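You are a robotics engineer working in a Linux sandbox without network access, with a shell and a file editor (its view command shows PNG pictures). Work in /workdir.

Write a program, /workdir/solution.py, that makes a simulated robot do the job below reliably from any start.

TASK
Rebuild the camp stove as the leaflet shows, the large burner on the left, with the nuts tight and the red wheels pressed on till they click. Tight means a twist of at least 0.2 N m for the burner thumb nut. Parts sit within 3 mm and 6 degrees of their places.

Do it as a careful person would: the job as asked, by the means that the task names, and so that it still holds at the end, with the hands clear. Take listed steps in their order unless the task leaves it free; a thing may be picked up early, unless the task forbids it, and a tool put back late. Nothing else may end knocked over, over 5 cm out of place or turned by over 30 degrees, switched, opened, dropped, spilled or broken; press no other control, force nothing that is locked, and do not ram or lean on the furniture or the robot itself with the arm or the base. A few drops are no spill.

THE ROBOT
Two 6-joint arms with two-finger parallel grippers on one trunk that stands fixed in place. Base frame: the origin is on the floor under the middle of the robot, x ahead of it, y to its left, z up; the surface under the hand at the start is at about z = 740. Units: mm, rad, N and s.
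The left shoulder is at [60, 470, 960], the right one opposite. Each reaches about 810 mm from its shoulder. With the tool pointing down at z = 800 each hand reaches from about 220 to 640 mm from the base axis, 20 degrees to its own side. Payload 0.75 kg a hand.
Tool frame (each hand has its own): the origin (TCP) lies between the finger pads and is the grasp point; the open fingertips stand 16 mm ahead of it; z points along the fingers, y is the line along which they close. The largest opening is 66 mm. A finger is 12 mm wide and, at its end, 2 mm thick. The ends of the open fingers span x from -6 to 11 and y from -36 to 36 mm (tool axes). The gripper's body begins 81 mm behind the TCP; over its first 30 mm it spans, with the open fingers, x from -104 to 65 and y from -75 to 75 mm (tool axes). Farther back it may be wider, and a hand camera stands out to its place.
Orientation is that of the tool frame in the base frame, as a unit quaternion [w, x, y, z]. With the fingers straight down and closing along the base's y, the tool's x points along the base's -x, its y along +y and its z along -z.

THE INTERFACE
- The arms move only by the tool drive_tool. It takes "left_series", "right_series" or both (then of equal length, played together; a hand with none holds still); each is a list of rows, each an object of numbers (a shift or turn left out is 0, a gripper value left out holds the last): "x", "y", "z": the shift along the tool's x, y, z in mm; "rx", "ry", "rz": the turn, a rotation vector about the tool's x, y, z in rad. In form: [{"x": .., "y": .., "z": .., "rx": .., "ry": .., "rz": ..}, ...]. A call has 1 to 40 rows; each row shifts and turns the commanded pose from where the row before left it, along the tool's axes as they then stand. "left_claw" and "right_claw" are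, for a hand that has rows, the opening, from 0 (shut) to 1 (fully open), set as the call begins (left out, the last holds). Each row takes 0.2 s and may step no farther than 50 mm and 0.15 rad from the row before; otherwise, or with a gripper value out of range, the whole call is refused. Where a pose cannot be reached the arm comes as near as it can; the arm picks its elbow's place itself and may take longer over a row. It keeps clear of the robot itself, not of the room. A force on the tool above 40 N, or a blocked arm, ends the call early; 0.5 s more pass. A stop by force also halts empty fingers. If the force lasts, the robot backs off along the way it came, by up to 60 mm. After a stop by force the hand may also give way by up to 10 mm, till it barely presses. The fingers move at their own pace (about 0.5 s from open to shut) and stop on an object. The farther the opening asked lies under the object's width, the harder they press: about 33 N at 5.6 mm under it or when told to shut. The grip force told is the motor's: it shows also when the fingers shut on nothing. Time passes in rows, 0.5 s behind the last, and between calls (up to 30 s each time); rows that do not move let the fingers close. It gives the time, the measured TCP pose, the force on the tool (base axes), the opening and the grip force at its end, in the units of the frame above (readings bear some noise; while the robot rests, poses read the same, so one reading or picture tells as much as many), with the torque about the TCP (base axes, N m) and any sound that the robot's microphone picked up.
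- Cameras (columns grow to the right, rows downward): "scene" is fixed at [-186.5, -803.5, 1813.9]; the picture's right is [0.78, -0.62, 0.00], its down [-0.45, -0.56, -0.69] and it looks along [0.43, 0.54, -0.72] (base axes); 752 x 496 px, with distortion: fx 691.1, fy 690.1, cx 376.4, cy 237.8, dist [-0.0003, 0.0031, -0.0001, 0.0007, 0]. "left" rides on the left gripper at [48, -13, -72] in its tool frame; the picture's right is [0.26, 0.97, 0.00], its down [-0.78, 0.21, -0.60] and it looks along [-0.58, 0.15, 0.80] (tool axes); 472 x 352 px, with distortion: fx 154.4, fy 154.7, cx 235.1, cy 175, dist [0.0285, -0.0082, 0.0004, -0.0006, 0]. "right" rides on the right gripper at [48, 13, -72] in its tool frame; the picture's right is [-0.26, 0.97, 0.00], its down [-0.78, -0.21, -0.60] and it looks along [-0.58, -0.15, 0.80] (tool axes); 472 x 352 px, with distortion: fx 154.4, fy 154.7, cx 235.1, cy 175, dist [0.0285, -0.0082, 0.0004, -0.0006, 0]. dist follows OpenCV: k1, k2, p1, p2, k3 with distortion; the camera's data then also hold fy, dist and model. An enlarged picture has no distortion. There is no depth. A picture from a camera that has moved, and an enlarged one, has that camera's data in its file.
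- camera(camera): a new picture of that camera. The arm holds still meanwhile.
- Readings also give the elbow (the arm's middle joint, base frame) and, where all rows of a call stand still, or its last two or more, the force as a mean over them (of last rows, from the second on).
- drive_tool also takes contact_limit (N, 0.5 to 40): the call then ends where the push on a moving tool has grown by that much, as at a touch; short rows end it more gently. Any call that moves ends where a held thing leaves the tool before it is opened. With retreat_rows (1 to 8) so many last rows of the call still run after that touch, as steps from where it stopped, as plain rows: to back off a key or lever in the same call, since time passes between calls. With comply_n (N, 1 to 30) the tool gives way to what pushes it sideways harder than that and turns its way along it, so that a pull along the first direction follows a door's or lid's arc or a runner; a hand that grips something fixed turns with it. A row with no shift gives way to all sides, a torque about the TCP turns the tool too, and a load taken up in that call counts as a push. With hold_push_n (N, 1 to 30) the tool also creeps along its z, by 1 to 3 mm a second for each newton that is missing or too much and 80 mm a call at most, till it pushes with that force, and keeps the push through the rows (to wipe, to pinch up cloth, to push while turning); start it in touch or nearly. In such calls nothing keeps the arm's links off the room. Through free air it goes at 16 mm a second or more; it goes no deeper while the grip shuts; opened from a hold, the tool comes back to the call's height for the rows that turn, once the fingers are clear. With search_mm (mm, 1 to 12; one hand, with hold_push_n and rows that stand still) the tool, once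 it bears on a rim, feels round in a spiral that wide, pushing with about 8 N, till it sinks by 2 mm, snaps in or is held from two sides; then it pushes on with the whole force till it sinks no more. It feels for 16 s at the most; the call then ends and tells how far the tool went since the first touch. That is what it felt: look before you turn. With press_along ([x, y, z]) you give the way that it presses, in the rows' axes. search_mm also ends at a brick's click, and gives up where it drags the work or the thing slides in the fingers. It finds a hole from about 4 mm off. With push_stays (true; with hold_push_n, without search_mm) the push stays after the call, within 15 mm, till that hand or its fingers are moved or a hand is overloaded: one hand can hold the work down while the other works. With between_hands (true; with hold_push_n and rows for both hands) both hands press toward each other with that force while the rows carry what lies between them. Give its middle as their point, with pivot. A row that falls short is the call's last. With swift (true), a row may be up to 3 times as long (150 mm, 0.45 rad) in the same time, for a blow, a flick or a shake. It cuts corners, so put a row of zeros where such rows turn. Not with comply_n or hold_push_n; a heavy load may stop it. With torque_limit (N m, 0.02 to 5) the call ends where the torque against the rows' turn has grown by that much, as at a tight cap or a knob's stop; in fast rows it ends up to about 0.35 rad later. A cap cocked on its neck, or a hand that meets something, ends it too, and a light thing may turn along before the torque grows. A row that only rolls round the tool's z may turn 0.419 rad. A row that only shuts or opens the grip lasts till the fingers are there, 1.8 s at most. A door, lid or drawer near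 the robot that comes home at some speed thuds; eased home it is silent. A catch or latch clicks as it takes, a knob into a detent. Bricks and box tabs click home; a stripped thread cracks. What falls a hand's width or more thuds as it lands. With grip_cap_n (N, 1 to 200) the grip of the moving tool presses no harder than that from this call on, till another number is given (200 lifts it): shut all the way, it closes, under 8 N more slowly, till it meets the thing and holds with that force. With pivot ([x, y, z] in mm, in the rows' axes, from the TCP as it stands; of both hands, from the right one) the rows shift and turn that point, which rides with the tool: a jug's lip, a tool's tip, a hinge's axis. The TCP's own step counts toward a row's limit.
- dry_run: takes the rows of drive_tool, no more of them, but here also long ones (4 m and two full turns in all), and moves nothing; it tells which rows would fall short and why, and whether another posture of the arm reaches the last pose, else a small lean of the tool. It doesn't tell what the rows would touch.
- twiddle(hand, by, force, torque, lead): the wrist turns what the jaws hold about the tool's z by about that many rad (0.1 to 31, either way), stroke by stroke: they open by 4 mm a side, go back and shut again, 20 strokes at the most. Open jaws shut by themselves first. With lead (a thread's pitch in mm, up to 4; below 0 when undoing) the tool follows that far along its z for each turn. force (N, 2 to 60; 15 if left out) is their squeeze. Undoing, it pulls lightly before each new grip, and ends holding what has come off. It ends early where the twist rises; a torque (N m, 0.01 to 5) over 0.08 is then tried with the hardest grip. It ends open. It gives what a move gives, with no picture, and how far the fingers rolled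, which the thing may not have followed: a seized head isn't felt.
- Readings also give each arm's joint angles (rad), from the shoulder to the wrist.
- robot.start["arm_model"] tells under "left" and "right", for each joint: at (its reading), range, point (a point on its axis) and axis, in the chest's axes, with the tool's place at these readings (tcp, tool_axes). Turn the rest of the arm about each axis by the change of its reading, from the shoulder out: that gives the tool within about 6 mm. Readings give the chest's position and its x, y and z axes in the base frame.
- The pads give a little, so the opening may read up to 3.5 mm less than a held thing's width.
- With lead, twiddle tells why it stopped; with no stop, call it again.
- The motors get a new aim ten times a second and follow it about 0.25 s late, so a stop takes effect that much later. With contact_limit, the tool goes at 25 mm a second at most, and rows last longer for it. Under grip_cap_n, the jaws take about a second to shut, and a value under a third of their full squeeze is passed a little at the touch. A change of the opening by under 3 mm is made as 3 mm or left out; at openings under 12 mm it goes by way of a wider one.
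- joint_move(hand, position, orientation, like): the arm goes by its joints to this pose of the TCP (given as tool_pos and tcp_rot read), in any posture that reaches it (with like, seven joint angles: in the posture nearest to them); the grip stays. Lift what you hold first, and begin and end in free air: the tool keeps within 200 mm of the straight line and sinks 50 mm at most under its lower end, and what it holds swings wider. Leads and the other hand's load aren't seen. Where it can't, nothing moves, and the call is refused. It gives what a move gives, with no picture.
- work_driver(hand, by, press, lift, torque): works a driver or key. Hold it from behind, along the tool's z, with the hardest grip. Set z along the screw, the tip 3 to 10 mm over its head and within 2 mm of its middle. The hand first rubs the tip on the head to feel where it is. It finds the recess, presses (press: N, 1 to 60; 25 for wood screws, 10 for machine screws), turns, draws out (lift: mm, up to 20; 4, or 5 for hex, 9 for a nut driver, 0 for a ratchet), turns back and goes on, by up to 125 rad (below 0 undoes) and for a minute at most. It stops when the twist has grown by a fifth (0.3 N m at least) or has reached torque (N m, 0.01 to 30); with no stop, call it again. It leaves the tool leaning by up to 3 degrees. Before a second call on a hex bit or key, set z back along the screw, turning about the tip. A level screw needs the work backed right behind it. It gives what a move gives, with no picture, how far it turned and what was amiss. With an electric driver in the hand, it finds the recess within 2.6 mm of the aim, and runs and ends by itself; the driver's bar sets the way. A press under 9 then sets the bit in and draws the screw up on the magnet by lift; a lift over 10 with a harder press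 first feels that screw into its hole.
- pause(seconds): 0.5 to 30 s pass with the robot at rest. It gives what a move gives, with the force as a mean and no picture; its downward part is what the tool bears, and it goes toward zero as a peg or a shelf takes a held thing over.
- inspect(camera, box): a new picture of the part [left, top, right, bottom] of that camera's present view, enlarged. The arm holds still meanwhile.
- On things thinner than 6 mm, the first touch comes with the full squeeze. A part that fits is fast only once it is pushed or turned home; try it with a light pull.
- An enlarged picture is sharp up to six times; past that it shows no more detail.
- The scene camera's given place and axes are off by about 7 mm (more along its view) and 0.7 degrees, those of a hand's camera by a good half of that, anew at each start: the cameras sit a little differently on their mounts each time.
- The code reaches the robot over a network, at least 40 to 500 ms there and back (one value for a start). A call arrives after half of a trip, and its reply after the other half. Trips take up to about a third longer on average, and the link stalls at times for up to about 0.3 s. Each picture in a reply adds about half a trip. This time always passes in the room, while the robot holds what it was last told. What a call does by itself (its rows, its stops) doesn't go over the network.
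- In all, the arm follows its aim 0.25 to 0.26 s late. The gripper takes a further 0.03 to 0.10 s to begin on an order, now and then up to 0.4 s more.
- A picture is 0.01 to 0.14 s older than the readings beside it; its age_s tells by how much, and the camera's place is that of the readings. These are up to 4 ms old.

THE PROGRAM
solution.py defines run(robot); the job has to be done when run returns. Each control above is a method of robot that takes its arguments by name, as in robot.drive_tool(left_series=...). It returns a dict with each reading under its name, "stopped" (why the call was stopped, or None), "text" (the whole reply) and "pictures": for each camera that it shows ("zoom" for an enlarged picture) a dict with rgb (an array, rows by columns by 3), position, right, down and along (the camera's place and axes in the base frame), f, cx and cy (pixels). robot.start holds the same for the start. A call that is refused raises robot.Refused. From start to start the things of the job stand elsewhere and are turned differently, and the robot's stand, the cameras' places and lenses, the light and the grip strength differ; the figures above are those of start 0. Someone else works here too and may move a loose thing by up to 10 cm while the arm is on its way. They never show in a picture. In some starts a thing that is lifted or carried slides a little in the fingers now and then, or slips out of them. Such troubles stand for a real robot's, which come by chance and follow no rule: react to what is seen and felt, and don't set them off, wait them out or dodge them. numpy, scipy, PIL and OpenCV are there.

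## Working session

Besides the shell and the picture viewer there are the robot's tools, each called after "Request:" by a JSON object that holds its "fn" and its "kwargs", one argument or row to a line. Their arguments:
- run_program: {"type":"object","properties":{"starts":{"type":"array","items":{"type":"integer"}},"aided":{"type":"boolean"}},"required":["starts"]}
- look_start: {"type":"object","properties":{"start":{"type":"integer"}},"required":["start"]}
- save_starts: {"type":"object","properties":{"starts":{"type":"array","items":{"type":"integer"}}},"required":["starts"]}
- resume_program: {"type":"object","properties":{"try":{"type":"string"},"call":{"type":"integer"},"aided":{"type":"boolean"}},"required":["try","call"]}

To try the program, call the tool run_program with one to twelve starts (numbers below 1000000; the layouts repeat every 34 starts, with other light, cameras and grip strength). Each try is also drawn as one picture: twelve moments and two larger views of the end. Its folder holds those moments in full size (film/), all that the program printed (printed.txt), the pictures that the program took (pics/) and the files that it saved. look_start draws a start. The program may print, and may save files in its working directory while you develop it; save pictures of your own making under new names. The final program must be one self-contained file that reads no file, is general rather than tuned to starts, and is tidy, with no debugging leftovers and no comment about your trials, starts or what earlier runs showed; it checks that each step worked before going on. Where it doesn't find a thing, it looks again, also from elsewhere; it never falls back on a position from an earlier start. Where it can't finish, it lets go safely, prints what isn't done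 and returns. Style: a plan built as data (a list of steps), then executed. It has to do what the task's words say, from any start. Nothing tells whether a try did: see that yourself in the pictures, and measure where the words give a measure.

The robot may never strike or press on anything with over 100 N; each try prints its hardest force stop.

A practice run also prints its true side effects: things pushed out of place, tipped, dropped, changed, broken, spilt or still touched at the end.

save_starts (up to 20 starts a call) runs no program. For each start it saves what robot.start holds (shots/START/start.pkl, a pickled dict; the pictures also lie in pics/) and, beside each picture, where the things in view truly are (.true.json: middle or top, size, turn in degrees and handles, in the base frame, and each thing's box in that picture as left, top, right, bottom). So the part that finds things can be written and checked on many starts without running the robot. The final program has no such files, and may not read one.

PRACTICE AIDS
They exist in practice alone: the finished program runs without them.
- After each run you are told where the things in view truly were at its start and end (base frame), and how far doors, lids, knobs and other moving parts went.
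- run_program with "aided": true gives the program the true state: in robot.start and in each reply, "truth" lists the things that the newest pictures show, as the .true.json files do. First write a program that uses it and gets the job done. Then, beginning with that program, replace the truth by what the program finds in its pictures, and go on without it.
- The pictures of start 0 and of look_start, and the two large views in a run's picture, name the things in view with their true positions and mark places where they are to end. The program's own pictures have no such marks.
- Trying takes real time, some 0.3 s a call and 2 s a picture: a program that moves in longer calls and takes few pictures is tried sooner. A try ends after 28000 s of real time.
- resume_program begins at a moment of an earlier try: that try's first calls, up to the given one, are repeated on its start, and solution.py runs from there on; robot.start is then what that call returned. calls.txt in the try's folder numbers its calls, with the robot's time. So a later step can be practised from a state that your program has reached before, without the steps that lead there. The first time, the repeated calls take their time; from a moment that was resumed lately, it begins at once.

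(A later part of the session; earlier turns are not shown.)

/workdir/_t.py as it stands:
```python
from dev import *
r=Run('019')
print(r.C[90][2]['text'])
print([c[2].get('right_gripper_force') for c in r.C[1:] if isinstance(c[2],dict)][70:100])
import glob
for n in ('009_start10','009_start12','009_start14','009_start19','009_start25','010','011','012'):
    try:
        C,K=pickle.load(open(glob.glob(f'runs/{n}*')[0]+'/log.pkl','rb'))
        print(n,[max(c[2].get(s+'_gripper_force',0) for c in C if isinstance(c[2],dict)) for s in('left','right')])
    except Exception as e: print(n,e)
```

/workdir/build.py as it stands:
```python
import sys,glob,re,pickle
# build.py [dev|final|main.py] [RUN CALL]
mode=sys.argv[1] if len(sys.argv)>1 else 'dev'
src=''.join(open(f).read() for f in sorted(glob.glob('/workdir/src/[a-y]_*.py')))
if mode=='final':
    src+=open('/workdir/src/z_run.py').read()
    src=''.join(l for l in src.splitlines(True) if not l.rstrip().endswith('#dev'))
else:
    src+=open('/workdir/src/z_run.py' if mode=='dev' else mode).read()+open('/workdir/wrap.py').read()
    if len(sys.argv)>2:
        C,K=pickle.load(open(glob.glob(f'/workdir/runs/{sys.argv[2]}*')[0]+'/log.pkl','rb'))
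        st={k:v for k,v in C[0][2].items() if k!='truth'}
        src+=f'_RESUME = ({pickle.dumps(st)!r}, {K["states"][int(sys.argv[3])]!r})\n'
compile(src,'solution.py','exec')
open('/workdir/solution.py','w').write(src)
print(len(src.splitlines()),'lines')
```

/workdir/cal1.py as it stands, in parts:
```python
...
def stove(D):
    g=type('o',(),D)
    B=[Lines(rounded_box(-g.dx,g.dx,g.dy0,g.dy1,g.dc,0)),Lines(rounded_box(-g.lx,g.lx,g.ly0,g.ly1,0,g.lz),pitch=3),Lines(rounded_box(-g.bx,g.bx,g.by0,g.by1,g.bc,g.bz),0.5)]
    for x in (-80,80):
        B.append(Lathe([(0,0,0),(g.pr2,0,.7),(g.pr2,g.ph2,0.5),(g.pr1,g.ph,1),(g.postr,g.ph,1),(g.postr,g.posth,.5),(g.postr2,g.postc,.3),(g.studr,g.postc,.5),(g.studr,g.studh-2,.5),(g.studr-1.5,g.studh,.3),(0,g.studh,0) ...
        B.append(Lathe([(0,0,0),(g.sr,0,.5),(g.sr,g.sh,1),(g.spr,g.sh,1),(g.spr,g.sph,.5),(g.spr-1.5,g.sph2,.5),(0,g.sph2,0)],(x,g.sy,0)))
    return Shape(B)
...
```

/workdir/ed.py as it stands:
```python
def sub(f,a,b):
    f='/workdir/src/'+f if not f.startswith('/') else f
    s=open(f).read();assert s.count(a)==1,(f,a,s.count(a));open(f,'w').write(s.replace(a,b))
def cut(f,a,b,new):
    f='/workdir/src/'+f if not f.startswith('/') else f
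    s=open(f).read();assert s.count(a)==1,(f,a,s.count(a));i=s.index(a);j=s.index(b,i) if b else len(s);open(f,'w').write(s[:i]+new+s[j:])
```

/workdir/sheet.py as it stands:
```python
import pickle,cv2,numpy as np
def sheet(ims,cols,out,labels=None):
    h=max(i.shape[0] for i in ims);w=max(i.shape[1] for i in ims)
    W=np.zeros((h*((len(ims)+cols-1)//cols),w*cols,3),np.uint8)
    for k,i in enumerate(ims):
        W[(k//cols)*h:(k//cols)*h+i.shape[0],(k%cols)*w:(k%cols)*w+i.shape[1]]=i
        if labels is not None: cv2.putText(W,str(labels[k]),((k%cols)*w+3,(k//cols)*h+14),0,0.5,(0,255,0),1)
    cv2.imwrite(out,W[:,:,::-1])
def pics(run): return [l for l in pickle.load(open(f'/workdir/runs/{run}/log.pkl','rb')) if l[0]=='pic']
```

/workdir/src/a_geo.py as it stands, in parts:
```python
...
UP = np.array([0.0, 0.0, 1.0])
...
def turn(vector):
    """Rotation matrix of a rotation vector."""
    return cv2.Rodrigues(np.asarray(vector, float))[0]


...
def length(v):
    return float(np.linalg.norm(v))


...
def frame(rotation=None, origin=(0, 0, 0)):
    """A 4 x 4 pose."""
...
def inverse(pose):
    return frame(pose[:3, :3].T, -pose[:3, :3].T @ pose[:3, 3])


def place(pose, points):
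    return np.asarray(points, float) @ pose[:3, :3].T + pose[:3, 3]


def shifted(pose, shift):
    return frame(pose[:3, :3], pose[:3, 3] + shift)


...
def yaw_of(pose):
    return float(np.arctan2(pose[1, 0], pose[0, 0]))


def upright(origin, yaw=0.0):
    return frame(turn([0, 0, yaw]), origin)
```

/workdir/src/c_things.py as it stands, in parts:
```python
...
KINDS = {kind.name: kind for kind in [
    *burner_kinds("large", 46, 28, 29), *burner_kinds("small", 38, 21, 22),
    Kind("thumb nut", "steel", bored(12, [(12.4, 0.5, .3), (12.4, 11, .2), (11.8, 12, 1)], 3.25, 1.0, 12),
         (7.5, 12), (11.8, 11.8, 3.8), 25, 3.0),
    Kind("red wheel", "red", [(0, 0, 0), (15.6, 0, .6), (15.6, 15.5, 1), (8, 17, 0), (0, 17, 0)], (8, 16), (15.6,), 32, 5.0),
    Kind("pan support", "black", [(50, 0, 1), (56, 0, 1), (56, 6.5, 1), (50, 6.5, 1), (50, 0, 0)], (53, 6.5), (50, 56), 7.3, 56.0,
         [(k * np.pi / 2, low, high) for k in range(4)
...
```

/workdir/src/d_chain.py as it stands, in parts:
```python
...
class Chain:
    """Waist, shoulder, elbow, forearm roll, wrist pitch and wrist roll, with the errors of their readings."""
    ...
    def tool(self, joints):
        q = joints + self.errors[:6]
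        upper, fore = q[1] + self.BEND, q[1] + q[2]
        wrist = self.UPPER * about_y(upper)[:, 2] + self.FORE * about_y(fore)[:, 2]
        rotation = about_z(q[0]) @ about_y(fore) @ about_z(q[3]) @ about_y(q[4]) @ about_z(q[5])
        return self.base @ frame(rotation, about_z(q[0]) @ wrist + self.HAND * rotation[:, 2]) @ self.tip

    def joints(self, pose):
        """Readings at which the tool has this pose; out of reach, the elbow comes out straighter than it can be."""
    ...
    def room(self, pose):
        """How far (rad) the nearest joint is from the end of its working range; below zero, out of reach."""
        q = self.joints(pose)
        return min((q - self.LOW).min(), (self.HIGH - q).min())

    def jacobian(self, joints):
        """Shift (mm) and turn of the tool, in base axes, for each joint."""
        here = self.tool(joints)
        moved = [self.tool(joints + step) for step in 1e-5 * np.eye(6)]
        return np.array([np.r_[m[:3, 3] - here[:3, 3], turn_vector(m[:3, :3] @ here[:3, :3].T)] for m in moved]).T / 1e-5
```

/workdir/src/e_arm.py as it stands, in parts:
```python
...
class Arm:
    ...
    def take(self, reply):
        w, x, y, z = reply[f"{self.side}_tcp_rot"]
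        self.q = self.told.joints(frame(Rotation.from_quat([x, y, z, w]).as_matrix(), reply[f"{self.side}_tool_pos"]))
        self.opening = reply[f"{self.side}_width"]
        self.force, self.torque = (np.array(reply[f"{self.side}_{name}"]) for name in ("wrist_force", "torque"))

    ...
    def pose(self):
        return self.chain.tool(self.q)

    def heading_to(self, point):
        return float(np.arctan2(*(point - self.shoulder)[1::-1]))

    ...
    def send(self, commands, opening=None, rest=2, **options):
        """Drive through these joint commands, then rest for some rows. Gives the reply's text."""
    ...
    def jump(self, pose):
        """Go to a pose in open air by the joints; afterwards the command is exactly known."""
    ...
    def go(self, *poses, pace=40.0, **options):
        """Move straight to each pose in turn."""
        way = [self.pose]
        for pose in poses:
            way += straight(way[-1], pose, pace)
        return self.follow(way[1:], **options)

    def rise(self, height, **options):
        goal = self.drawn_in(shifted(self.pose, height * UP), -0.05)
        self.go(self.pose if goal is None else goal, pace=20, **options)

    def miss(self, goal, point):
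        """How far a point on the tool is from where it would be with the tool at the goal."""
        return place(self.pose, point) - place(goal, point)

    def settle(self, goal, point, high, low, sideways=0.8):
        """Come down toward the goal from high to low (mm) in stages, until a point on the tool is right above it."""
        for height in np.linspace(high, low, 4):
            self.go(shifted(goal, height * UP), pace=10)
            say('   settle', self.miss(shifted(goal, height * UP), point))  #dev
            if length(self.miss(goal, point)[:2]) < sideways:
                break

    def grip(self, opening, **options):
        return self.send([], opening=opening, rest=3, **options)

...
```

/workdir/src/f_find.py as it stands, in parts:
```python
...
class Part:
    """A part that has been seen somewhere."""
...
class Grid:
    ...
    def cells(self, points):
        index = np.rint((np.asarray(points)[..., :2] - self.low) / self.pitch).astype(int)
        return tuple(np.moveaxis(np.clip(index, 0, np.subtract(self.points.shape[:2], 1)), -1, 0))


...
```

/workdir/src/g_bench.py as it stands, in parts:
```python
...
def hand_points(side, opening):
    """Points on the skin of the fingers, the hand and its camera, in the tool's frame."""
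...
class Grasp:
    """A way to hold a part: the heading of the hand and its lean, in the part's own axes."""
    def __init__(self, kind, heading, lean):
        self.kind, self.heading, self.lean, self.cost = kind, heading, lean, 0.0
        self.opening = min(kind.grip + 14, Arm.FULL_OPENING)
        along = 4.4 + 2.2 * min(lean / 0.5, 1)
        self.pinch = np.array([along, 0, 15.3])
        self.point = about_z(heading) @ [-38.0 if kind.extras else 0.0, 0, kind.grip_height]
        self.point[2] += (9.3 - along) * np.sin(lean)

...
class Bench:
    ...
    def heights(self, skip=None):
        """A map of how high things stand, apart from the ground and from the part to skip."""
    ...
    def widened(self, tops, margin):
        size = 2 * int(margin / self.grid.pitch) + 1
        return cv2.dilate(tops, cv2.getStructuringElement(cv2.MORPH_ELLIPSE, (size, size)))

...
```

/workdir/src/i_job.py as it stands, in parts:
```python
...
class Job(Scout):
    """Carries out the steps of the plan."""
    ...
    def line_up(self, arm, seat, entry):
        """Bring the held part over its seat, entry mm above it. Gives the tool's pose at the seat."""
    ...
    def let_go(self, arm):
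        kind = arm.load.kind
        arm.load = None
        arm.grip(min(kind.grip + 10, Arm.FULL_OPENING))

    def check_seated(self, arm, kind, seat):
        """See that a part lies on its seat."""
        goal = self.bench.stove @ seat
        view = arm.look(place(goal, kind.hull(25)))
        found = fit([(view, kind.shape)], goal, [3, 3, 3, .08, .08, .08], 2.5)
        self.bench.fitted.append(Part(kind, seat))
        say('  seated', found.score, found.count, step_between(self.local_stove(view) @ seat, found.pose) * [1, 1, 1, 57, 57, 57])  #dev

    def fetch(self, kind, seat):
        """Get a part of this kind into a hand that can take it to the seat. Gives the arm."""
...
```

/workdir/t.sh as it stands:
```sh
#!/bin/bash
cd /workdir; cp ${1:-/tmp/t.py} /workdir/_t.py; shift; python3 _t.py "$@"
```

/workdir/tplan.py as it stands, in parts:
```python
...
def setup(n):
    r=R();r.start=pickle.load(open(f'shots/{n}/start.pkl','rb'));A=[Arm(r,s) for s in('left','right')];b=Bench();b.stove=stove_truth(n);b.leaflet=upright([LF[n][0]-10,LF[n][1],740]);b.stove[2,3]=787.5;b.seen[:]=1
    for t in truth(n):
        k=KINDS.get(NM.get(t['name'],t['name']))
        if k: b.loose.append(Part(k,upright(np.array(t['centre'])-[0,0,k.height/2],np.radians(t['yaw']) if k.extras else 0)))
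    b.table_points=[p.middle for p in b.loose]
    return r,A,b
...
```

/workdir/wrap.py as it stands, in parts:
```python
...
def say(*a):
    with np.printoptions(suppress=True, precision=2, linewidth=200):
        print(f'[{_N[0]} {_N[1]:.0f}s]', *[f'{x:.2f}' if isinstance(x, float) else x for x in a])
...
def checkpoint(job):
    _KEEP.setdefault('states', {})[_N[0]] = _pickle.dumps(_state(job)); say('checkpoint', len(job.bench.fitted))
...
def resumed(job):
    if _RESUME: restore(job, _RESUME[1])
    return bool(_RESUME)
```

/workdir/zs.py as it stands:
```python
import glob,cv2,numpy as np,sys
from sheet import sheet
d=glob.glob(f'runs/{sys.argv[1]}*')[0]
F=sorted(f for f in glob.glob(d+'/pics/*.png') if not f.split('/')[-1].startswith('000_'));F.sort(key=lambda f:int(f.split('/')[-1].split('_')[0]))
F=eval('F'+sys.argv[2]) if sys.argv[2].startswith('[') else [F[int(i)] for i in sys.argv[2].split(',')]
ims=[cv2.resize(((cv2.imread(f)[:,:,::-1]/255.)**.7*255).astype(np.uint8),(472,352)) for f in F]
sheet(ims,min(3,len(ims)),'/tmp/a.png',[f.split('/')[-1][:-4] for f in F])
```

Request:
{"fn": "resume_program", "kwargs": {
  "try": "019_start3",
  "call": 418
}}

```text
start 3: the program ran to its end; ended at 935 s after 78 calls; force stops 0; side effects: none; picture: runs/021_start3/film.png
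truly, at the start (base frame, mm): stove body middle [465.0, -25.0, 792.0], turned -90.0 degrees; large burner dish middle [549.0, 209.0, 754.0], turned -177.0 degrees; large ribbed ring middle [401.0, 187.0, 752.0], turned -67.0 degrees; large plain ring middle [312.0, 183.0, 752.0], turned -22.0 degrees; large ribbed ring middle [425.0, 287.0, 752.0], turned -90.0 degrees; large burner plate middle [298.0, 89.0, 744.0], turned -120.0 degrees; pan support middle [620.0, 352.0, 779.0], turned -79.0 degrees; small burner dish middle [296.0, -10.0, 746.0], turned 96.0 degrees; small ribbed ring middle [377.0, -265.0, 752.0], turned 44.0 degrees; small plain ring middle [294.0, -129.0, 744.0], turned 81.0 degrees; small ribbed ring middle [502.0, -289.0, 752.0], turned 79.0 degrees; small burner plate middle [300.0, -198.0, 749.0], turned 38.0 degrees; pan support middle [590.0, -424.0, 780.0], turned 15.0 degrees; gas control wheel middle [372.0, 430.0, 748.0], turned 135.0 degrees; burner thumb nut middle [461.0, -424.0, 754.0], turned -26.0 degrees; gas control wheel middle [312.0, -492.0, 748.0], turned 129.0 degrees
truly, at the end (base frame, mm): stove body middle [465.0, -25.0, 792.0], turned -90.0 degrees; large burner dish middle [479.0, 55.0, 799.0], turned 166.0 degrees; large ribbed ring middle [479.0, 55.0, 809.0], turned -49.0 degrees; large plain ring middle [479.0, 55.0, 817.0], turned -76.0 degrees; large ribbed ring middle [479.0, 55.0, 825.0], turned -161.0 degrees; large burner plate middle [480.0, 56.0, 833.0], turned -125.0 degrees; pan support middle [620.0, 352.0, 779.0], turned -79.0 degrees; small burner dish middle [480.0, -105.0, 799.0], turned 54.0 degrees; small ribbed ring middle [481.0, -105.0, 825.0], turned 26.0 degrees; small plain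 ring middle [480.0, -105.0, 817.0], turned -27.0 degrees; small ribbed ring middle [480.0, -106.0, 809.0], turned 85.0 degrees; small burner plate middle [481.0, -105.0, 832.0], turned -49.0 degrees; pan support middle [590.0, -424.0, 780.0], turned 15.0 degrees; burner thumb nut middle [478.0, 439.0, 746.0], turned 131.0 degrees; gas control wheel middle [372.0, 430.0, 748.0], turned 135.0 degrees; burner thumb nut middle [480.0, -105.0, 842.0], turned -66.0 degrees
[4 852s]    settle [ 0.45 -0.3   0.91]
[6 855s] [1.4  0.53 2.54] 23.60 0.01 -3.60
[[-17, -16, -27, -34, -35, -37, -35, -31, -28, -32, -21, -17, -17, -10, -11, -6, -18, -22, -24, -32], [12, 17, 21, 27, 31, 29, 26, 23, 19, 20, 20, 12, 15, 12, 9, 10, 13, 19, 24, 29], [236, 232, 232, 236, 236, 236, 236, 236, 239, 239, 239, 239, 239, 236, 236, 236, 232, 232, 232, 236], [-10, -6, -6, -6, -2, 0, 1, 1, 3, 3, 4, 6, 6, 5, 4, 1, 1, 0, 2, 3], [5, 2, 2, 3, 4, 6, 6, 6, 6, 5, 4, 3, 2, 2, 3, 4, 4, 3, 4, 4], [-9, -8, -10, -9, -10, -10, -9, -9, -8, -6, -1, -2, 0, -1, 0, 1, 0, -1, -1, -2]]
[29 880s]    settle [ 0.48 -0.09  1.22]
[31 884s] [ 0.2  -0.02 -0.46] 23.90 -0.00 1.34
[[-14, -11, -7, -8, -11, -22, -34, -33, -36, -38, -28, -27, -27, -24, -18, -19, -14, -6, -7, -12], [18, 15, 15, 16, 21, 22, 25, 27, 33, 30, 28, 21, 28, 22, 22, 18, 14, 12, 5, 13], [239, 236, 236, 236, 232, 232, 232, 236, 236, 236, 236, 236, 239, 239, 239, 239, 236, 236, 236, 236], [-5, 0, 0, 0, -1, 1, 1, 0, 1, -1, 2, 8, 7, 7, 7, 2, 0, -3, -3, -4], [3, 3, 3, 4, 5, 3, 3, 3, 4, 5, 3, 5, 6, 6, 6, 5, 6, 5, 5, 5], [5, 6, 6, 5, 4, 2, 0, 0, 0, 1, 0, 3, 2, 1, 0, -2, -1, -2, -3, -3]]
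[54 909s]    settle [ 0.21 -0.13  1.02]
[56 912s] [1.3  0.35 2.24] 23.90 -0.03 -1.49
[[-26, -23, -24, -23, -15, -11, -8, -15, -29, -33, -38, -41, -37, -34, -29, -27, -20, -19, -17, -20], [20, 19, 19, 16, 14, 11, 10, 16, 25, 28, 26, 28, 29, 27, 24, 18, 17, 22, 14, 16], [239, 239, 239, 239, 236, 236, 236, 232, 232, 232, 236, 236, 236, 236, 236, 239, 239, 239, 239, 236], [-7, -10, -14, -9, -5, 1, 1, 0, -3, -1, 3, 6, 6, 6, 5, 6, 4, 6, 7, 11], [6, 5, 6, 5, 4, 4, 4, 5, 5, 5, 4, 6, 7, 6, 9, 9, 8, 6, 6, 7], [-20, -20, -17, -18, -17, -18, -17, -16, -16, -16, -16, -16, -14, -13, -11, -8, -4, -4, -5, -6]]
```

```bash
cd /workdir; cat > /tmp/t.py <<'EOF'
from ed import *
sub('g_bench.py','[-38.0 if kind.extras else 0.0, 0, kind.grip_height]','[-30.0 if kind.extras else 0.0, 0, kind.grip_height]')
sub('c_things.py','(50, 56), 7.3, 56.0,','(50, 56), 7.3, 54.0,')
sub('e_arm.py','''    def grip(self, opening''','''    def press(self, forces):
        """Push straight down on what the tool touches, with each force (N) in turn. Yields the replies' texts."""
        touching = self.command
        give = -1e-3 * self.chain.jacobian(self.q)[2] / self.STIFFNESS
        for force in forces:
            yield self.send([touching + force * give])

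    def grip(self, opening''')
EOF
./t.sh
cat > ex/e8.py <<'EOF'

def brief(t):
    return [l for l in t.split('\n') if not l.startswith(('left','chest','right','clock'))]
def run(robot):
    job=Job(robot);resumed(job);b=job.bench
    kind=KINDS['thumb nut'];b.fitted.append(Part(kind,upright([80,0,49.4])))
    arm=job.arms[1];arm.take(robot.pause(seconds=0.5));arm.jump(shifted(arm.pose,20*UP))
    for x in (80,-80):
        kind=KINDS['pan support'];seat=upright([x,0,0],np.pi/4)
        arm=job.fetch(kind,seat)
        goal=job.line_up(arm,seat,62);point=arm.load.pose[:3,3]
        arm.settle(goal,point,25,17)
        arm.go(shifted(goal,-0.5*UP),pace=5,free=False);say('lowered',arm.miss(goal,point),arm.force)
        job.let_go(arm);arm.go(shifted(arm.pose,10*UP),pace=5,rest=0);arm.rise(45);job.check_seated(arm,kind,seat)
        checkpoint(job)
    kind=KINDS['red wheel'];seat=upright([80,-90,4])
    arm=job.fetch(kind,seat)
    goal=job.line_up(arm,seat,11);point=arm.load.pose[:3,3]
    t=arm.go(goal,pace=3,free=False);say('lowered',arm.miss(goal,point),arm.force,brief(t))
    job.let_go(arm);arm.go(shifted(arm.pose,10*UP),pace=5,rest=0);arm.rise(35);job.check_seated(arm,kind,seat)
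    checkpoint(job)
    g=Grasp(kind,arm.grasp.heading,arm.grasp.lean);R=goal[:3,:3];tip=g.pinch
    top=frame(R,(b.stove@seat)[:3,3]+17*UP-R@tip)
    arm.grip(0);arm.settle(top,tip,20,14);arm.go(top,pace=4,free=False);say('touch',arm.miss(top,tip),arm.force)
    for f,t in zip(range(4,33,4),arm.press(range(4,33,4))):
        say(f,arm.miss(top,tip),arm.force,brief(t),[l for l in t.split('\n') if 'right_mean' in l])
    arm.go(shifted(arm.pose,10*UP),pace=5,rest=0);arm.rise(35,opening=50);b.fitted.pop();job.check_seated(arm,kind,seat)
EOF
python3 build.py ex/e8.py 019 52; tail -1 runs/021_start3/calls.txt
```

```text
1503 lines
496 935.3 s drive_tool
```

Request:
{"fn": "resume_program", "kwargs": {
  "try": "021_start3",
  "call": 496
}}

```text
start 3: the program ran to its end; ended at 1073 s after 84 calls; force stops 0; side effects: none; picture: runs/022_start3/film.png
truly, at the start (base frame, mm): stove body middle [465.0, -25.0, 792.0], turned -90.0 degrees; large burner dish middle [549.0, 209.0, 754.0], turned -177.0 degrees; large ribbed ring middle [401.0, 187.0, 752.0], turned -67.0 degrees; large plain ring middle [312.0, 183.0, 752.0], turned -22.0 degrees; large ribbed ring middle [425.0, 287.0, 752.0], turned -90.0 degrees; large burner plate middle [298.0, 89.0, 744.0], turned -120.0 degrees; pan support middle [620.0, 352.0, 779.0], turned -79.0 degrees; small burner dish middle [296.0, -10.0, 746.0], turned 96.0 degrees; small ribbed ring middle [377.0, -265.0, 752.0], turned 44.0 degrees; small plain ring middle [294.0, -129.0, 744.0], turned 81.0 degrees; small ribbed ring middle [502.0, -289.0, 752.0], turned 79.0 degrees; small burner plate middle [300.0, -198.0, 749.0], turned 38.0 degrees; pan support middle [590.0, -424.0, 780.0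], turned 15.0 degrees; gas control wheel middle [372.0, 430.0, 748.0], turned 135.0 degrees; burner thumb nut middle [461.0, -424.0, 754.0], turned -26.0 degrees; gas control wheel middle [312.0, -492.0, 748.0], turned 129.0 degrees
truly, at the end (base frame, mm): stove body middle [465.0, -25.0, 792.0], turned -90.0 degrees; large burner dish middle [479.0, 55.0, 799.0], turned 166.0 degrees; large ribbed ring middle [479.0, 55.0, 809.0], turned -49.0 degrees; large plain ring middle [479.0, 55.0, 817.0], turned -76.0 degrees; large ribbed ring middle [479.0, 55.0, 825.0], turned -161.0 degrees; large burner plate middle [480.0, 56.0, 833.0], turned -125.0 degrees; pan support middle [480.0, 54.0, 821.0], turned -90.0 degrees; small burner dish middle [480.0, -105.0, 799.0], turned 54.0 degrees; small ribbed ring middle [481.0, -105.0, 825.0], turned 26.0 degrees; small plain ring middle [480.0, -105.0, 817.0], turned -27.0 degrees; small ribbed ring middle [480.0, -106.0, 809.0], turned 85.0 degrees; small burner plate middle [481.0, -105.0, 832.0], turned -48.0 degrees; pan support middle [481.0, -104.0, 821.0], turned 90.0 degrees; burner thumb nut middle [478.0, 439.0, 746.0], turned 131.0 degrees; gas control wheel middle [372.0, 430.0, 748.0], turned 135.0 degrees; burner thumb nut middle [480.0, -105.0, 842.0], turned -66.0 degrees
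.1  2.7]
[34 993s]   down [-1.48  0.74 -0.72] [-15.7   3.1   0.5]
[35 994s]   gripped 7.60 7.30 [-1.38  0.74 -0.82]
[39 1001s]   in hand 0.71 296 [0.84 0.28 0.53 0.02 0.02 0.1 ] 7.60
[40 1001s]   local stove 0.82 162 [ 0.09  0.18  0.02 -0.02  0.08  0.05]
[41 1003s]    settle [ 1.6   1.52 -5.21]
[42 1004s]    settle [-0.62 -0.66 -5.38]
[43 1006s]    settle [ 0.17  0.24 -2.88]
[44 1007s]    settle [-0.17  0.54 -0.41]
[45 1010s] lowered [ 1.27 -1.6   1.16] [ 1.4 -0.5  2.7]
[49 1014s]   local stove 0.77 444 [-0.08  0.59  0.07 -0.02 -0.    0.05]
[49 1014s]   seated 0.62 534 [ 0.96 -0.32  0.96  0.06 -0.26 -0.43]
[49 1014s] checkpoint 13
[49 1014s]    transfer cost 1.39
[49 1014s] fetch red wheel right 0.15 1.99 [ 315.97 -490.68  748.23]
[52 1026s]   close look red wheel 0.69 [ 316.38 -491.63  750.78] [ 0.4  -0.94  2.55] 3.67
[54 1029s]    settle [1.12 0.61 1.  ]
[55 1032s]   down [ 1.08 -0.17 -0.4 ] [ 1.5 -0.1  4.5]
[56 1033s]   gripped 30.00 32 [ 0.78 -0.39 -0.59]
[60 1042s]   in hand 0.70 75 [ 1.05  0.1  -2.65  0.5  -0.99  0.03] 30.00
[61 1042s]   local stove 0.82 188 [-0.34  0.1   0.14  0.01  0.07  0.05]
[62 1044s]    settle [-1.11 -1.55 -1.5 ]
[63 1046s]    settle [-1.39 -1.01 -1.81]
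[64 1047s]    settle [0.01 0.51 0.5 ]
[65 1049s] lowered [0.47 0.54 0.25] [0.8 1.6 4.6] []
[69 1054s]   local stove 0.76 143 [-0.17 -0.06 -0.01  0.04 -0.11  0.  ]
[69 1054s]   seated 0.74 111 [-0.4  -0.12  1.49 -0.47  0.95 -1.29]
[69 1054s] checkpoint 14
[71 1057s]    settle [1.13 1.44 1.4 ]
[72 1058s]    settle [ 0.38  0.44 -0.28]
[73 1060s] touch [0.01 0.81 1.09] [2.3 1.3 5.8]
[74 1062s] 4 [-0.25  0.02 -0.01] [1.4 1.4 6.5] ['heard: snap'] ['right_mean force: [2.66, 2.06, 6.68]']
[75 1063s] 8 [-0.13  0.1  -0.21] [ 6.9  4.7 14.8] [] ['right_mean force: [5.44, 4.3, 13.46]']
[76 1064s] 12 [-0.25  0.02 -0.21] [ 8.1  6.2 17.2] [] ['right_mean force: [7.06, 5.62, 16.73]']
[77 1065s] 16 [-0.25  0.02 -0.21] [ 4.9  3.6 17.3] [] ['right_mean force: [5.18, 3.74, 18.25]']
[78 1066s] 20 [-0.26  0.04 -0.22] [ 6.6  5.2 21.7] [] ['right_mean force: [6.42, 5.34, 21.17]']
[79 1068s] 24 [-0.26 -0.06 -0.32] [13.6 12.1 27.8] [] ['right_mean force: [12.96, 11.63, 27.33]']
[80 1069s] 28 [-0.36 -0.06 -0.32] [14.5 14.4 31.3] [] ['right_mean force: [13.78, 12.97, 30.15]']
[81 1070s] 32 [-0.46 -0.16 -0.32] [12.2 10.9 31.1] [] ['right_mean force: [11.3, 9.84, 30.71]']
[84 1073s]   local stove 0.79 155 [ 0.04 -0.11  0.09  0.06 -0.1  -0.04]
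[84 1073s]   seated 0.74 112 [-0.27 -0.02  0.08 -0.44  1.72 -0.17]
```

```bash
cd /workdir; cut -c1-220 runs/022_start3/printed.txt | head -50;  python3 zs.py 022 '[-15:]'
```

```text
[2 937s]    transfer cost 0.46
[2 937s] fetch pan support right 0.00 4.71 [ 594.87 -422.58  778.64]
[4 942s]   close look pan support 0.74 [ 594.56 -422.23  779.91] [-0.31  0.34  1.27] 6.73
[6 945s]    settle [1.04 0.36 2.13]
[7 947s]   down [-0.57 -1.03  1.  ] [ 1.4 -0.3  2.7]
[8 948s]   gripped 7.60 7.30 [-0.58 -0.92  0.6 ]
[12 955s]   in hand 0.71 311 [ 0.16 -0.   -0.78  0.19 -0.04 -0.02] 7.60
[13 955s]   local stove 0.83 193 [-0.19  0.26  0.01 -0.02 -0.05  0.04]
[14 957s]    settle [-1.49 -1.27 -3.1 ]
[15 958s]    settle [-1.57 -0.87 -1.19]
[16 959s]    settle [-0.2  -0.42  1.44]
[17 962s]    settle [ 0.69  1.02 -0.01]
[18 963s]    settle [-0.01  1.51  1.25]
[19 964s]    settle [-0.93  0.27 -1.37]
[20 966s]    settle [-0.66  0.46  1.67]
[21 968s] lowered [0.67 0.85 0.48] [0.4 0.8 4. ]
[25 972s]   local stove 0.81 467 [0.06 0.45 0.45 0.05 0.09 0.01]
[25 972s]   seated 0.66 538 [-0.2   1.42  0.32  0.08  0.    0.22]
[25 972s] checkpoint 12
[25 972s]    transfer cost 0.53
[25 972s] fetch pan support left 0.00 4.71 [623.1  353.84 779.75]
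[28 984s]   close look pan support 0.71 [624.05 353.47 779.68] [ 0.96 -0.37 -0.07] 6.65
[30 987s]    settle [ 2.85 -0.9   4.48]
[31 988s]    settle [ 1.68 -0.65  3.6 ]
[32 990s]    settle [ 1.22 -0.42  1.8 ]
[33 992s]   down [ 1.23 -0.05  3.76] [ 2.6 -1.1  2.7]
[34 993s]   down [-1.48  0.74 -0.72] [-15.7   3.1   0.5]
[35 994s]   gripped 7.60 7.30 [-1.38  0.74 -0.82]
[39 1001s]   in hand 0.71 296 [0.84 0.28 0.53 0.02 0.02 0.1 ] 7.60
[40 1001s]   local stove 0.82 162 [ 0.09  0.18  0.02 -0.02  0.08  0.05]
[41 1003s]    settle [ 1.6   1.52 -5.21]
[42 1004s]    settle [-0.62 -0.66 -5.38]
[43 1006s]    settle [ 0.17  0.24 -2.88]
[44 1007s]    settle [-0.17  0.54 -0.41]
[45 1010s] lowered [ 1.27 -1.6   1.16] [ 1.4 -0.5  2.7]
[49 1014s]   local stove 0.77 444 [-0.08  0.59  0.07 -0.02 -0.    0.05]
[49 1014s]   seated 0.62 534 [ 0.96 -0.32  0.96  0.06 -0.26 -0.43]
[49 1014s] checkpoint 13
[49 1014s]    transfer cost 1.39
[49 1014s] fetch red wheel right 0.15 1.99 [ 315.97 -490.68  748.23]
[52 1026s]   close look red wheel 0.69 [ 316.38 -491.63  750.78] [ 0.4  -0.94  2.55] 3.67
[54 1029s]    settle [1.12 0.61 1.  ]
[55 1032s]   down [ 1.08 -0.17 -0.4 ] [ 1.5 -0.1  4.5]
[56 1033s]   gripped 30.00 32 [ 0.78 -0.39 -0.59]
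[60 1042s]   in hand 0.70 75 [ 1.05  0.1  -2.65  0.5  -0.99  0.03] 30.00
[61 1042s]   local stove 0.82 188 [-0.34  0.1   0.14  0.01  0.07  0.05]
[62 1044s]    settle [-1.11 -1.55 -1.5 ]
[63 1046s]    settle [-1.39 -1.01 -1.81]
[64 1047s]    settle [0.01 0.51 0.5 ]
[65 1049s] lowered [0.47 0.54 0.25] [0.8 1.6 4.6] []
```

View /tmp/a.png

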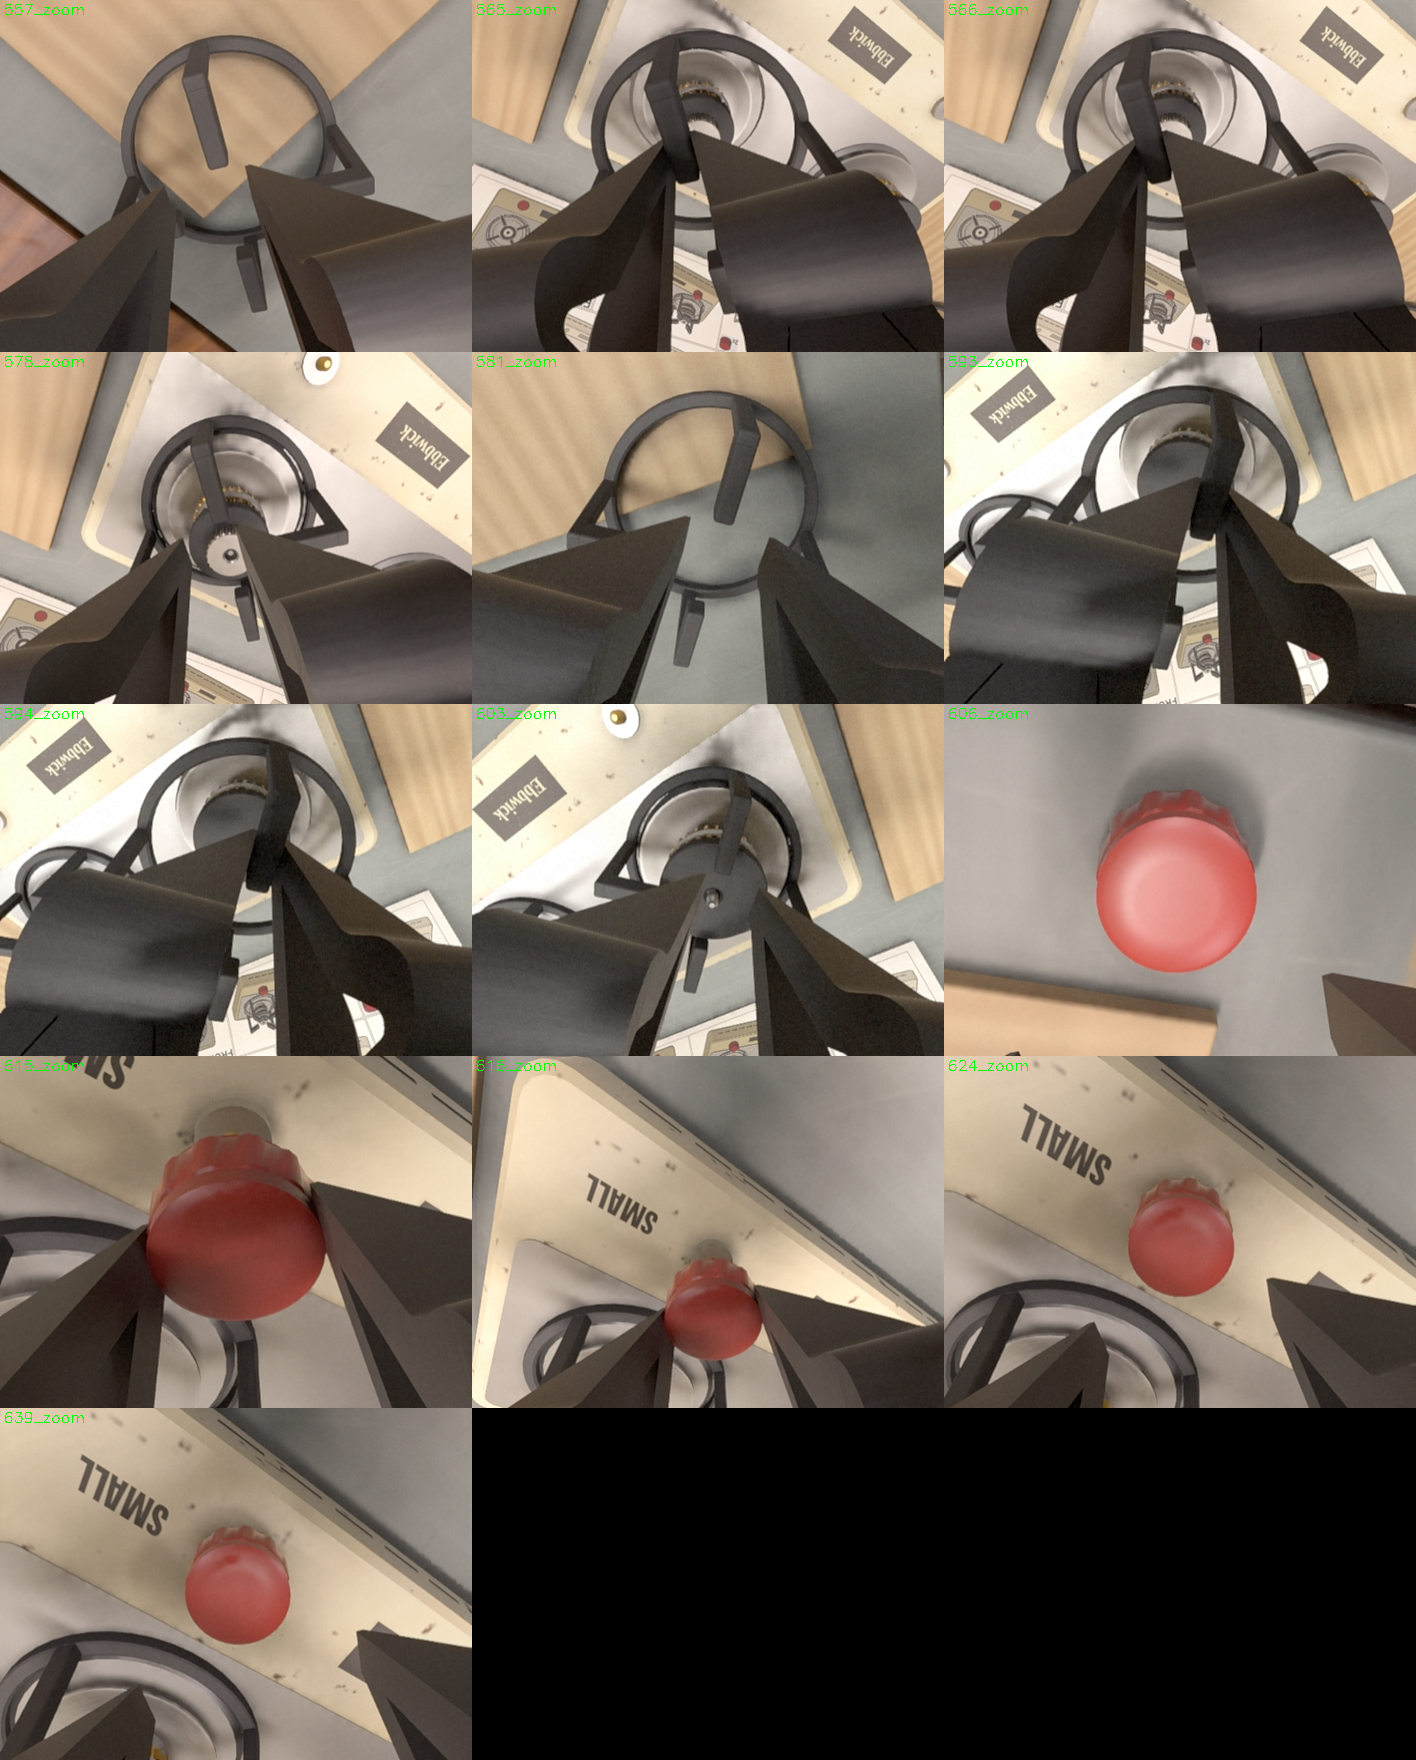

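```bash
cd /workdir; cat > /tmp/t.py <<'EOF'
from tplan import *
ims=[]
for n in (11,21,28):
    r,A,b=setup(n)
    print(n,'stove',b.stove[:3,3],np.degrees(yaw_of(b.stove)),'leaflet',b.leaflet[:3,3],[a.shoulder for a in A])
    for p in b.loose:
        if 'dish' in p.kind.name: print('  ',p.kind.name,p.middle,'in stove',place(inverse(b.stove),p.middle),[round(length((p.middle-a.shoulder)[:2])) for a in A])
    im=r.start['pictures']['scene']['rgb'][20:400,230:680];ims.append(cv2.resize(im,None,fx=1.3,fy=1.3))
    h=b.heights();im=np.clip((h-735)*2.5,0,255).astype(np.uint8)[::-1,::-1];ims.append(cv2.resize(cv2.cvtColor(im[:,90:-90],cv2.COLOR_GRAY2RGB),ims[-1].shape[1::-1]))
sheet(ims[::2]+ims[1::2],3,'/tmp/a.png')
EOF
./t.sh
```

```text
11 stove [530.   25.  787.5] -90.0 leaflet [751.  11. 740.] [array([ 60. , 470. , 959.9]), array([  60. , -470. ,  959.9])]
   large dish [529. 448. 754.] in stove [-423.    -1.   -33.5] [470, 1031]
   small dish [ 683. -101.  746.] in stove [126.  153.  -41.5] [845, 724]
21 stove [530.  -75.  787.5] -90.0 leaflet [755. -22. 740.] [array([ 59.9, 470. , 960. ]), array([  59.9, -470. ,  960. ])]
   large dish [588. 163. 754.] in stove [-238.    58.   -33.5] [611, 824]
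   small dish [ 676. -152.  746.] in stove [ 77.  146.  -41.5] [875, 693]
28 stove [480.  -25.  787.5] -90.0 leaflet [708. -81. 740.] [array([ 59.9, 469.9, 959.9]), array([  59.9, -470.1,  959.9])]
   large dish [629.  53. 746.] in stove [-78.  149.  -41.5] [705, 773]
   small dish [ 630. -148.  746.] in stove [123.  150.  -41.5] [841, 655]
```

View /tmp/a.png

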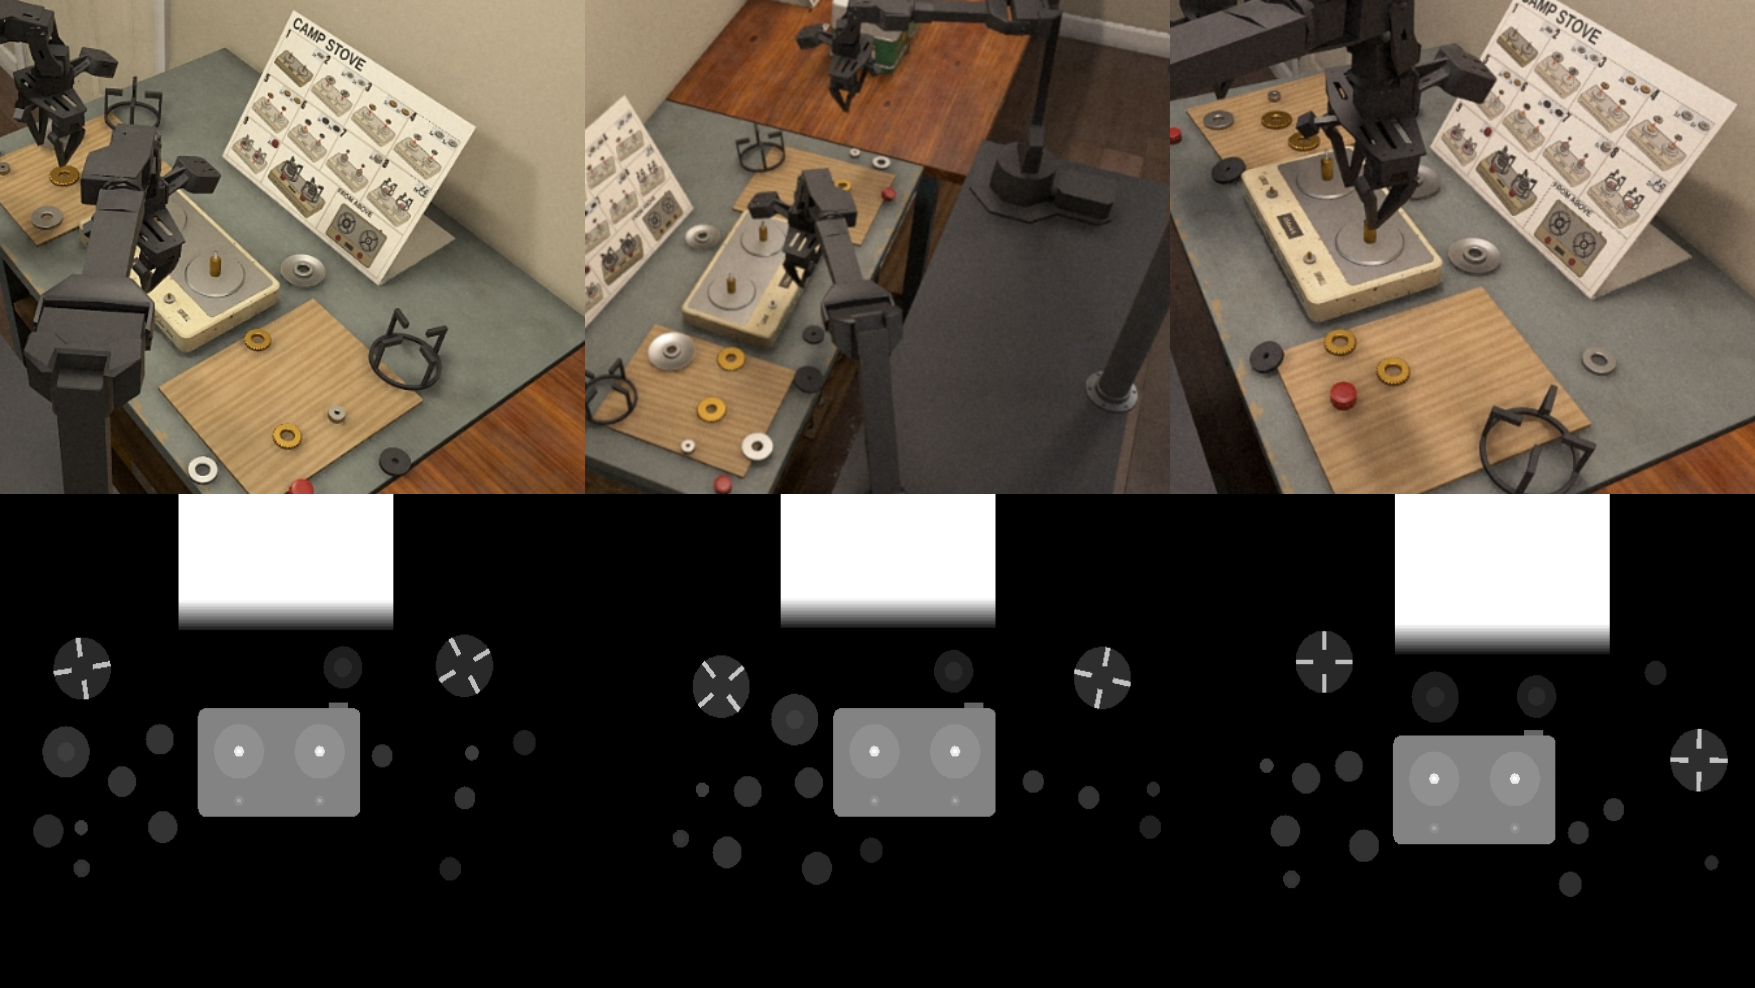

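```bash
cd /workdir; cat > /tmp/t.py <<'EOF'
from tplan import *
for n,name,s in ((11,'small dish',1),(21,'small dish',1),(28,'large dish',0)):
    r,A,b=setup(n);a=A[s];p=[p for p in b.loose if p.kind.name==name][0]
    tops=b.widened(b.heights(p),1.0);h0=a.heading_to(p.middle)
    print(n, np.array(r.start['arm_model'][a.side]['range']).tolist() if n==11 else '')
    for lean in (.5,.55,.6,.65,.7,.75,.8,.85,.9,1.0):
        out=[]
        for dh in np.arange(-.6,.61,.15):
            g=Grasp(p.kind,h0+dh,lean);T=g.tool(p.pose);q=a.chain.joints(T);room=np.minimum(q-Chain.LOW,Chain.HIGH-q)
            P=hand_points(a.side,g.opening);W=place(T,P);c=W[:,2]-tops[b.grid.cells(W)];k=c.argmin()
            out.append(f'{room.min()*1000:5.0f}j{room.argmin()}/{min(c[k],99):3.0f}'+('c' if k>=len(P)-12 else 'f' if P[k,2]>-81 else 'b'))
        print(lean,' '.join(out))
EOF
./t.sh
```

```text
11 [[-3.05433, 3.05433], [-1.81514, 1.22173], [0.0, 0.0], [0.03491, 3.10669], [-3.05433, 3.05433], [-1.8326, 2.19911], [-3.05433, 3.05433]]
0.5  -479j2/  6c  -421j2/  6c  -379j2/  6c  -353j2/  6c  -345j2/  8c  -353j2/ 10f  -379j2/ 10f  -421j2/ 10f  -479j2/ 10f
0.55  -429j2/  2c  -366j2/  2c  -319j2/  2c  -291j2/  2c  -282j2/  3c  -291j2/  8f  -319j2/  8f  -366j2/  8f  -429j2/ 18f
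0.6  -382j2/ -2c  -313j2/ -2c  -263j2/ -2c  -233j1/ -2c  -228j1/ -1c  -233j1/  5f  -263j2/ -5f  -313j2/  0f  -382j2/  5f
0.65  -338j2/ -7c  -264j2/ -7c  -232j1/ -7c  -116j1/ -7c   -94j1/ -6c  -116j1/ -8f  -232j1/ -8f  -264j2/ -8f  -338j2/ 12f
0.7  -297j2/-11c  -246j1/-11c   -95j1/-11c   -44j1/-11c   -29j1/-10f   -44j1/-10f   -95j1/-10f  -246j1/-10f  -297j2/ -1f
0.75  -277j1/-16c  -134j1/-16c   -42j1/-16c    -2j1/-16c    11j1/-13c    -2j1/-13f   -42j1/-13f  -134j1/-13f  -277j1/ 14f
0.8  -273j1/-20c   -82j1/-20c    -9j1/-20c    27j1/-20c    38j1/-17c    27j1/-15f    -9j1/-15f   -82j1/-15f  -273j1/  2f
0.85  -208j1/-27c   -52j1/-25c    14j1/-25c    11j4/-25c   -44j4/-22c    11j4/-18f    14j1/-18f   -52j1/-18f  -208j1/ 18f
0.9  -154j1/-33c   -33j1/-30c    28j1/-30c   -64j4/-30c  -138j4/-26c   -64j4/-21f    28j1/-21f   -33j1/-21f  -154j1/ -3f
1.0  -117j1/-44c   -16j1/-40c    36j4/-40c  -133j4/-40c -1242j3/-36c  -133j4/-27f    36j4/-27f   -16j1/-27f  -117j1/  1f
21 
0.5  -268j2/  6c  -213j2/  6c   -80j1/  6c   -38j1/  6c   -26j1/  6c   -38j1/ -0f   -80j1/ -0f  -213j2/ -0f  -268j2/ -0f
0.55  -221j2/  2c   -66j1/  2c    -3j1/  2c    27j1/  2c    36j1/ -3f    27j1/ -3f    -3j1/ -3f   -66j1/ -3f  -221j2/ -3f
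0.6  -106j1/ -2c    -6j1/ -2c    44j1/ -2c    71j1/ -2c    79j1/ -5f    71j1/ -5f    44j1/ -5f    -6j1/ -5f  -106j1/ -5f
0.65   -47j1/ -7c    32j1/ -8c    78j1/ -8c   103j1/ -8c   112j1/ -8f   103j1/ -8f    78j1/ -8f    32j1/ -8f   -47j1/ -8f
0.7   -11j1/-13c    60j1/-13c   104j1/-13c   128j1/-13c   100j4/-11c   128j1/-11c   104j1/-11c    60j1/-10f   -11j1/-10f
0.75    13j1/-18c    81j1/-18c   123j1/-18c    45j4/-18c     4j4/-16c    45j4/-16c   123j1/-18f    81j1/-18f    13j1/-13f
0.8    29j1/-23c    95j1/-23c    89j4/-23c   -34j4/-23c   -89j4/-20c   -34j4/-20c    89j4/-20c    95j1/-20f    29j1/-15f
0.85    40j1/-29c   104j1/-29c    45j4/-29c  -100j4/-29c  -180j4/-26c  -100j4/-25c    45j4/-25c   104j1/-23c    40j1/-18f
0.9    46j1/-34c   109j1/-34c    21j4/-34c  -138j4/-34c  -268j4/-31c  -138j4/-30c    21j4/-30c   109j1/-28c    46j1/-21f
1.0    45j1/-45c   108j1/-45c    39j4/-45c  -280j3/-45c -1242j3/-42c  -280j3/-40c    39j4/-40c   108j1/-38c    45j1/-30f
28 
0.5  -350j2/ 10f  -294j2/ 10f  -253j2/ -0f  -228j2/ -0f  -219j2/  6c  -228j2/  6c  -253j2/  6c  -294j2/  6c  -350j2/  6c
0.55  -302j2/  8f  -240j2/ -3f  -149j1/ -3f   -79j1/ -3f   -62j1/ -3f   -79j1/  2c  -149j1/  2c  -240j2/  2c  -302j2/  2c
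0.6  -257j2/  5f  -139j1/ -5f   -44j1/ -5f    -6j1/ -5f     5j1/ -5f    -6j1/ -2c   -44j1/ -2c  -139j1/ -3c  -257j2/ -3c
0.65  -234j1/  2f   -56j1/ -8f     8j1/ -8f    40j1/ -8f    50j1/ -8f    40j1/ -8f     8j1/ -7c   -56j1/ -8c  -234j1/ -8c
0.7  -122j1/ -1f   -12j1/-10f    43j1/-10f    72j1/-10f    81j1/-11c    72j1/-11c    43j1/-11c   -12j1/-13c  -122j1/-13c
0.75   -73j1/ -4f    18j1/-13f    69j1/-13c    96j1/-16c    59j4/-16c    96j1/-16c    69j1/-17c    18j1/-18c   -73j1/-18c
0.8   -44j1/-15f    38j1/-15f    87j1/-17c    12j4/-20c   -37j4/-20c    12j4/-20c    87j1/-23c    38j1/-23c   -44j1/-23c
0.85   -25j1/-18f    52j1/-18f    75j4/-22c   -63j4/-25c  -130j4/-25c   -63j4/-25c    75j4/-29c    52j1/-29c   -25j1/-29c
0.9   -14j1/-21f    61j1/-21f    39j4/-27c  -118j4/-30c  -220j4/-30c  -118j4/-31c    39j4/-34c    61j1/-34c   -14j1/-34c
1.0    -8j1/-27f    64j1/-27f    32j4/-38c  -117j4/-40c -1242j3/-40c  -117j4/-42c    32j4/-45c    64j1/-45c    -8j1/-45c
```

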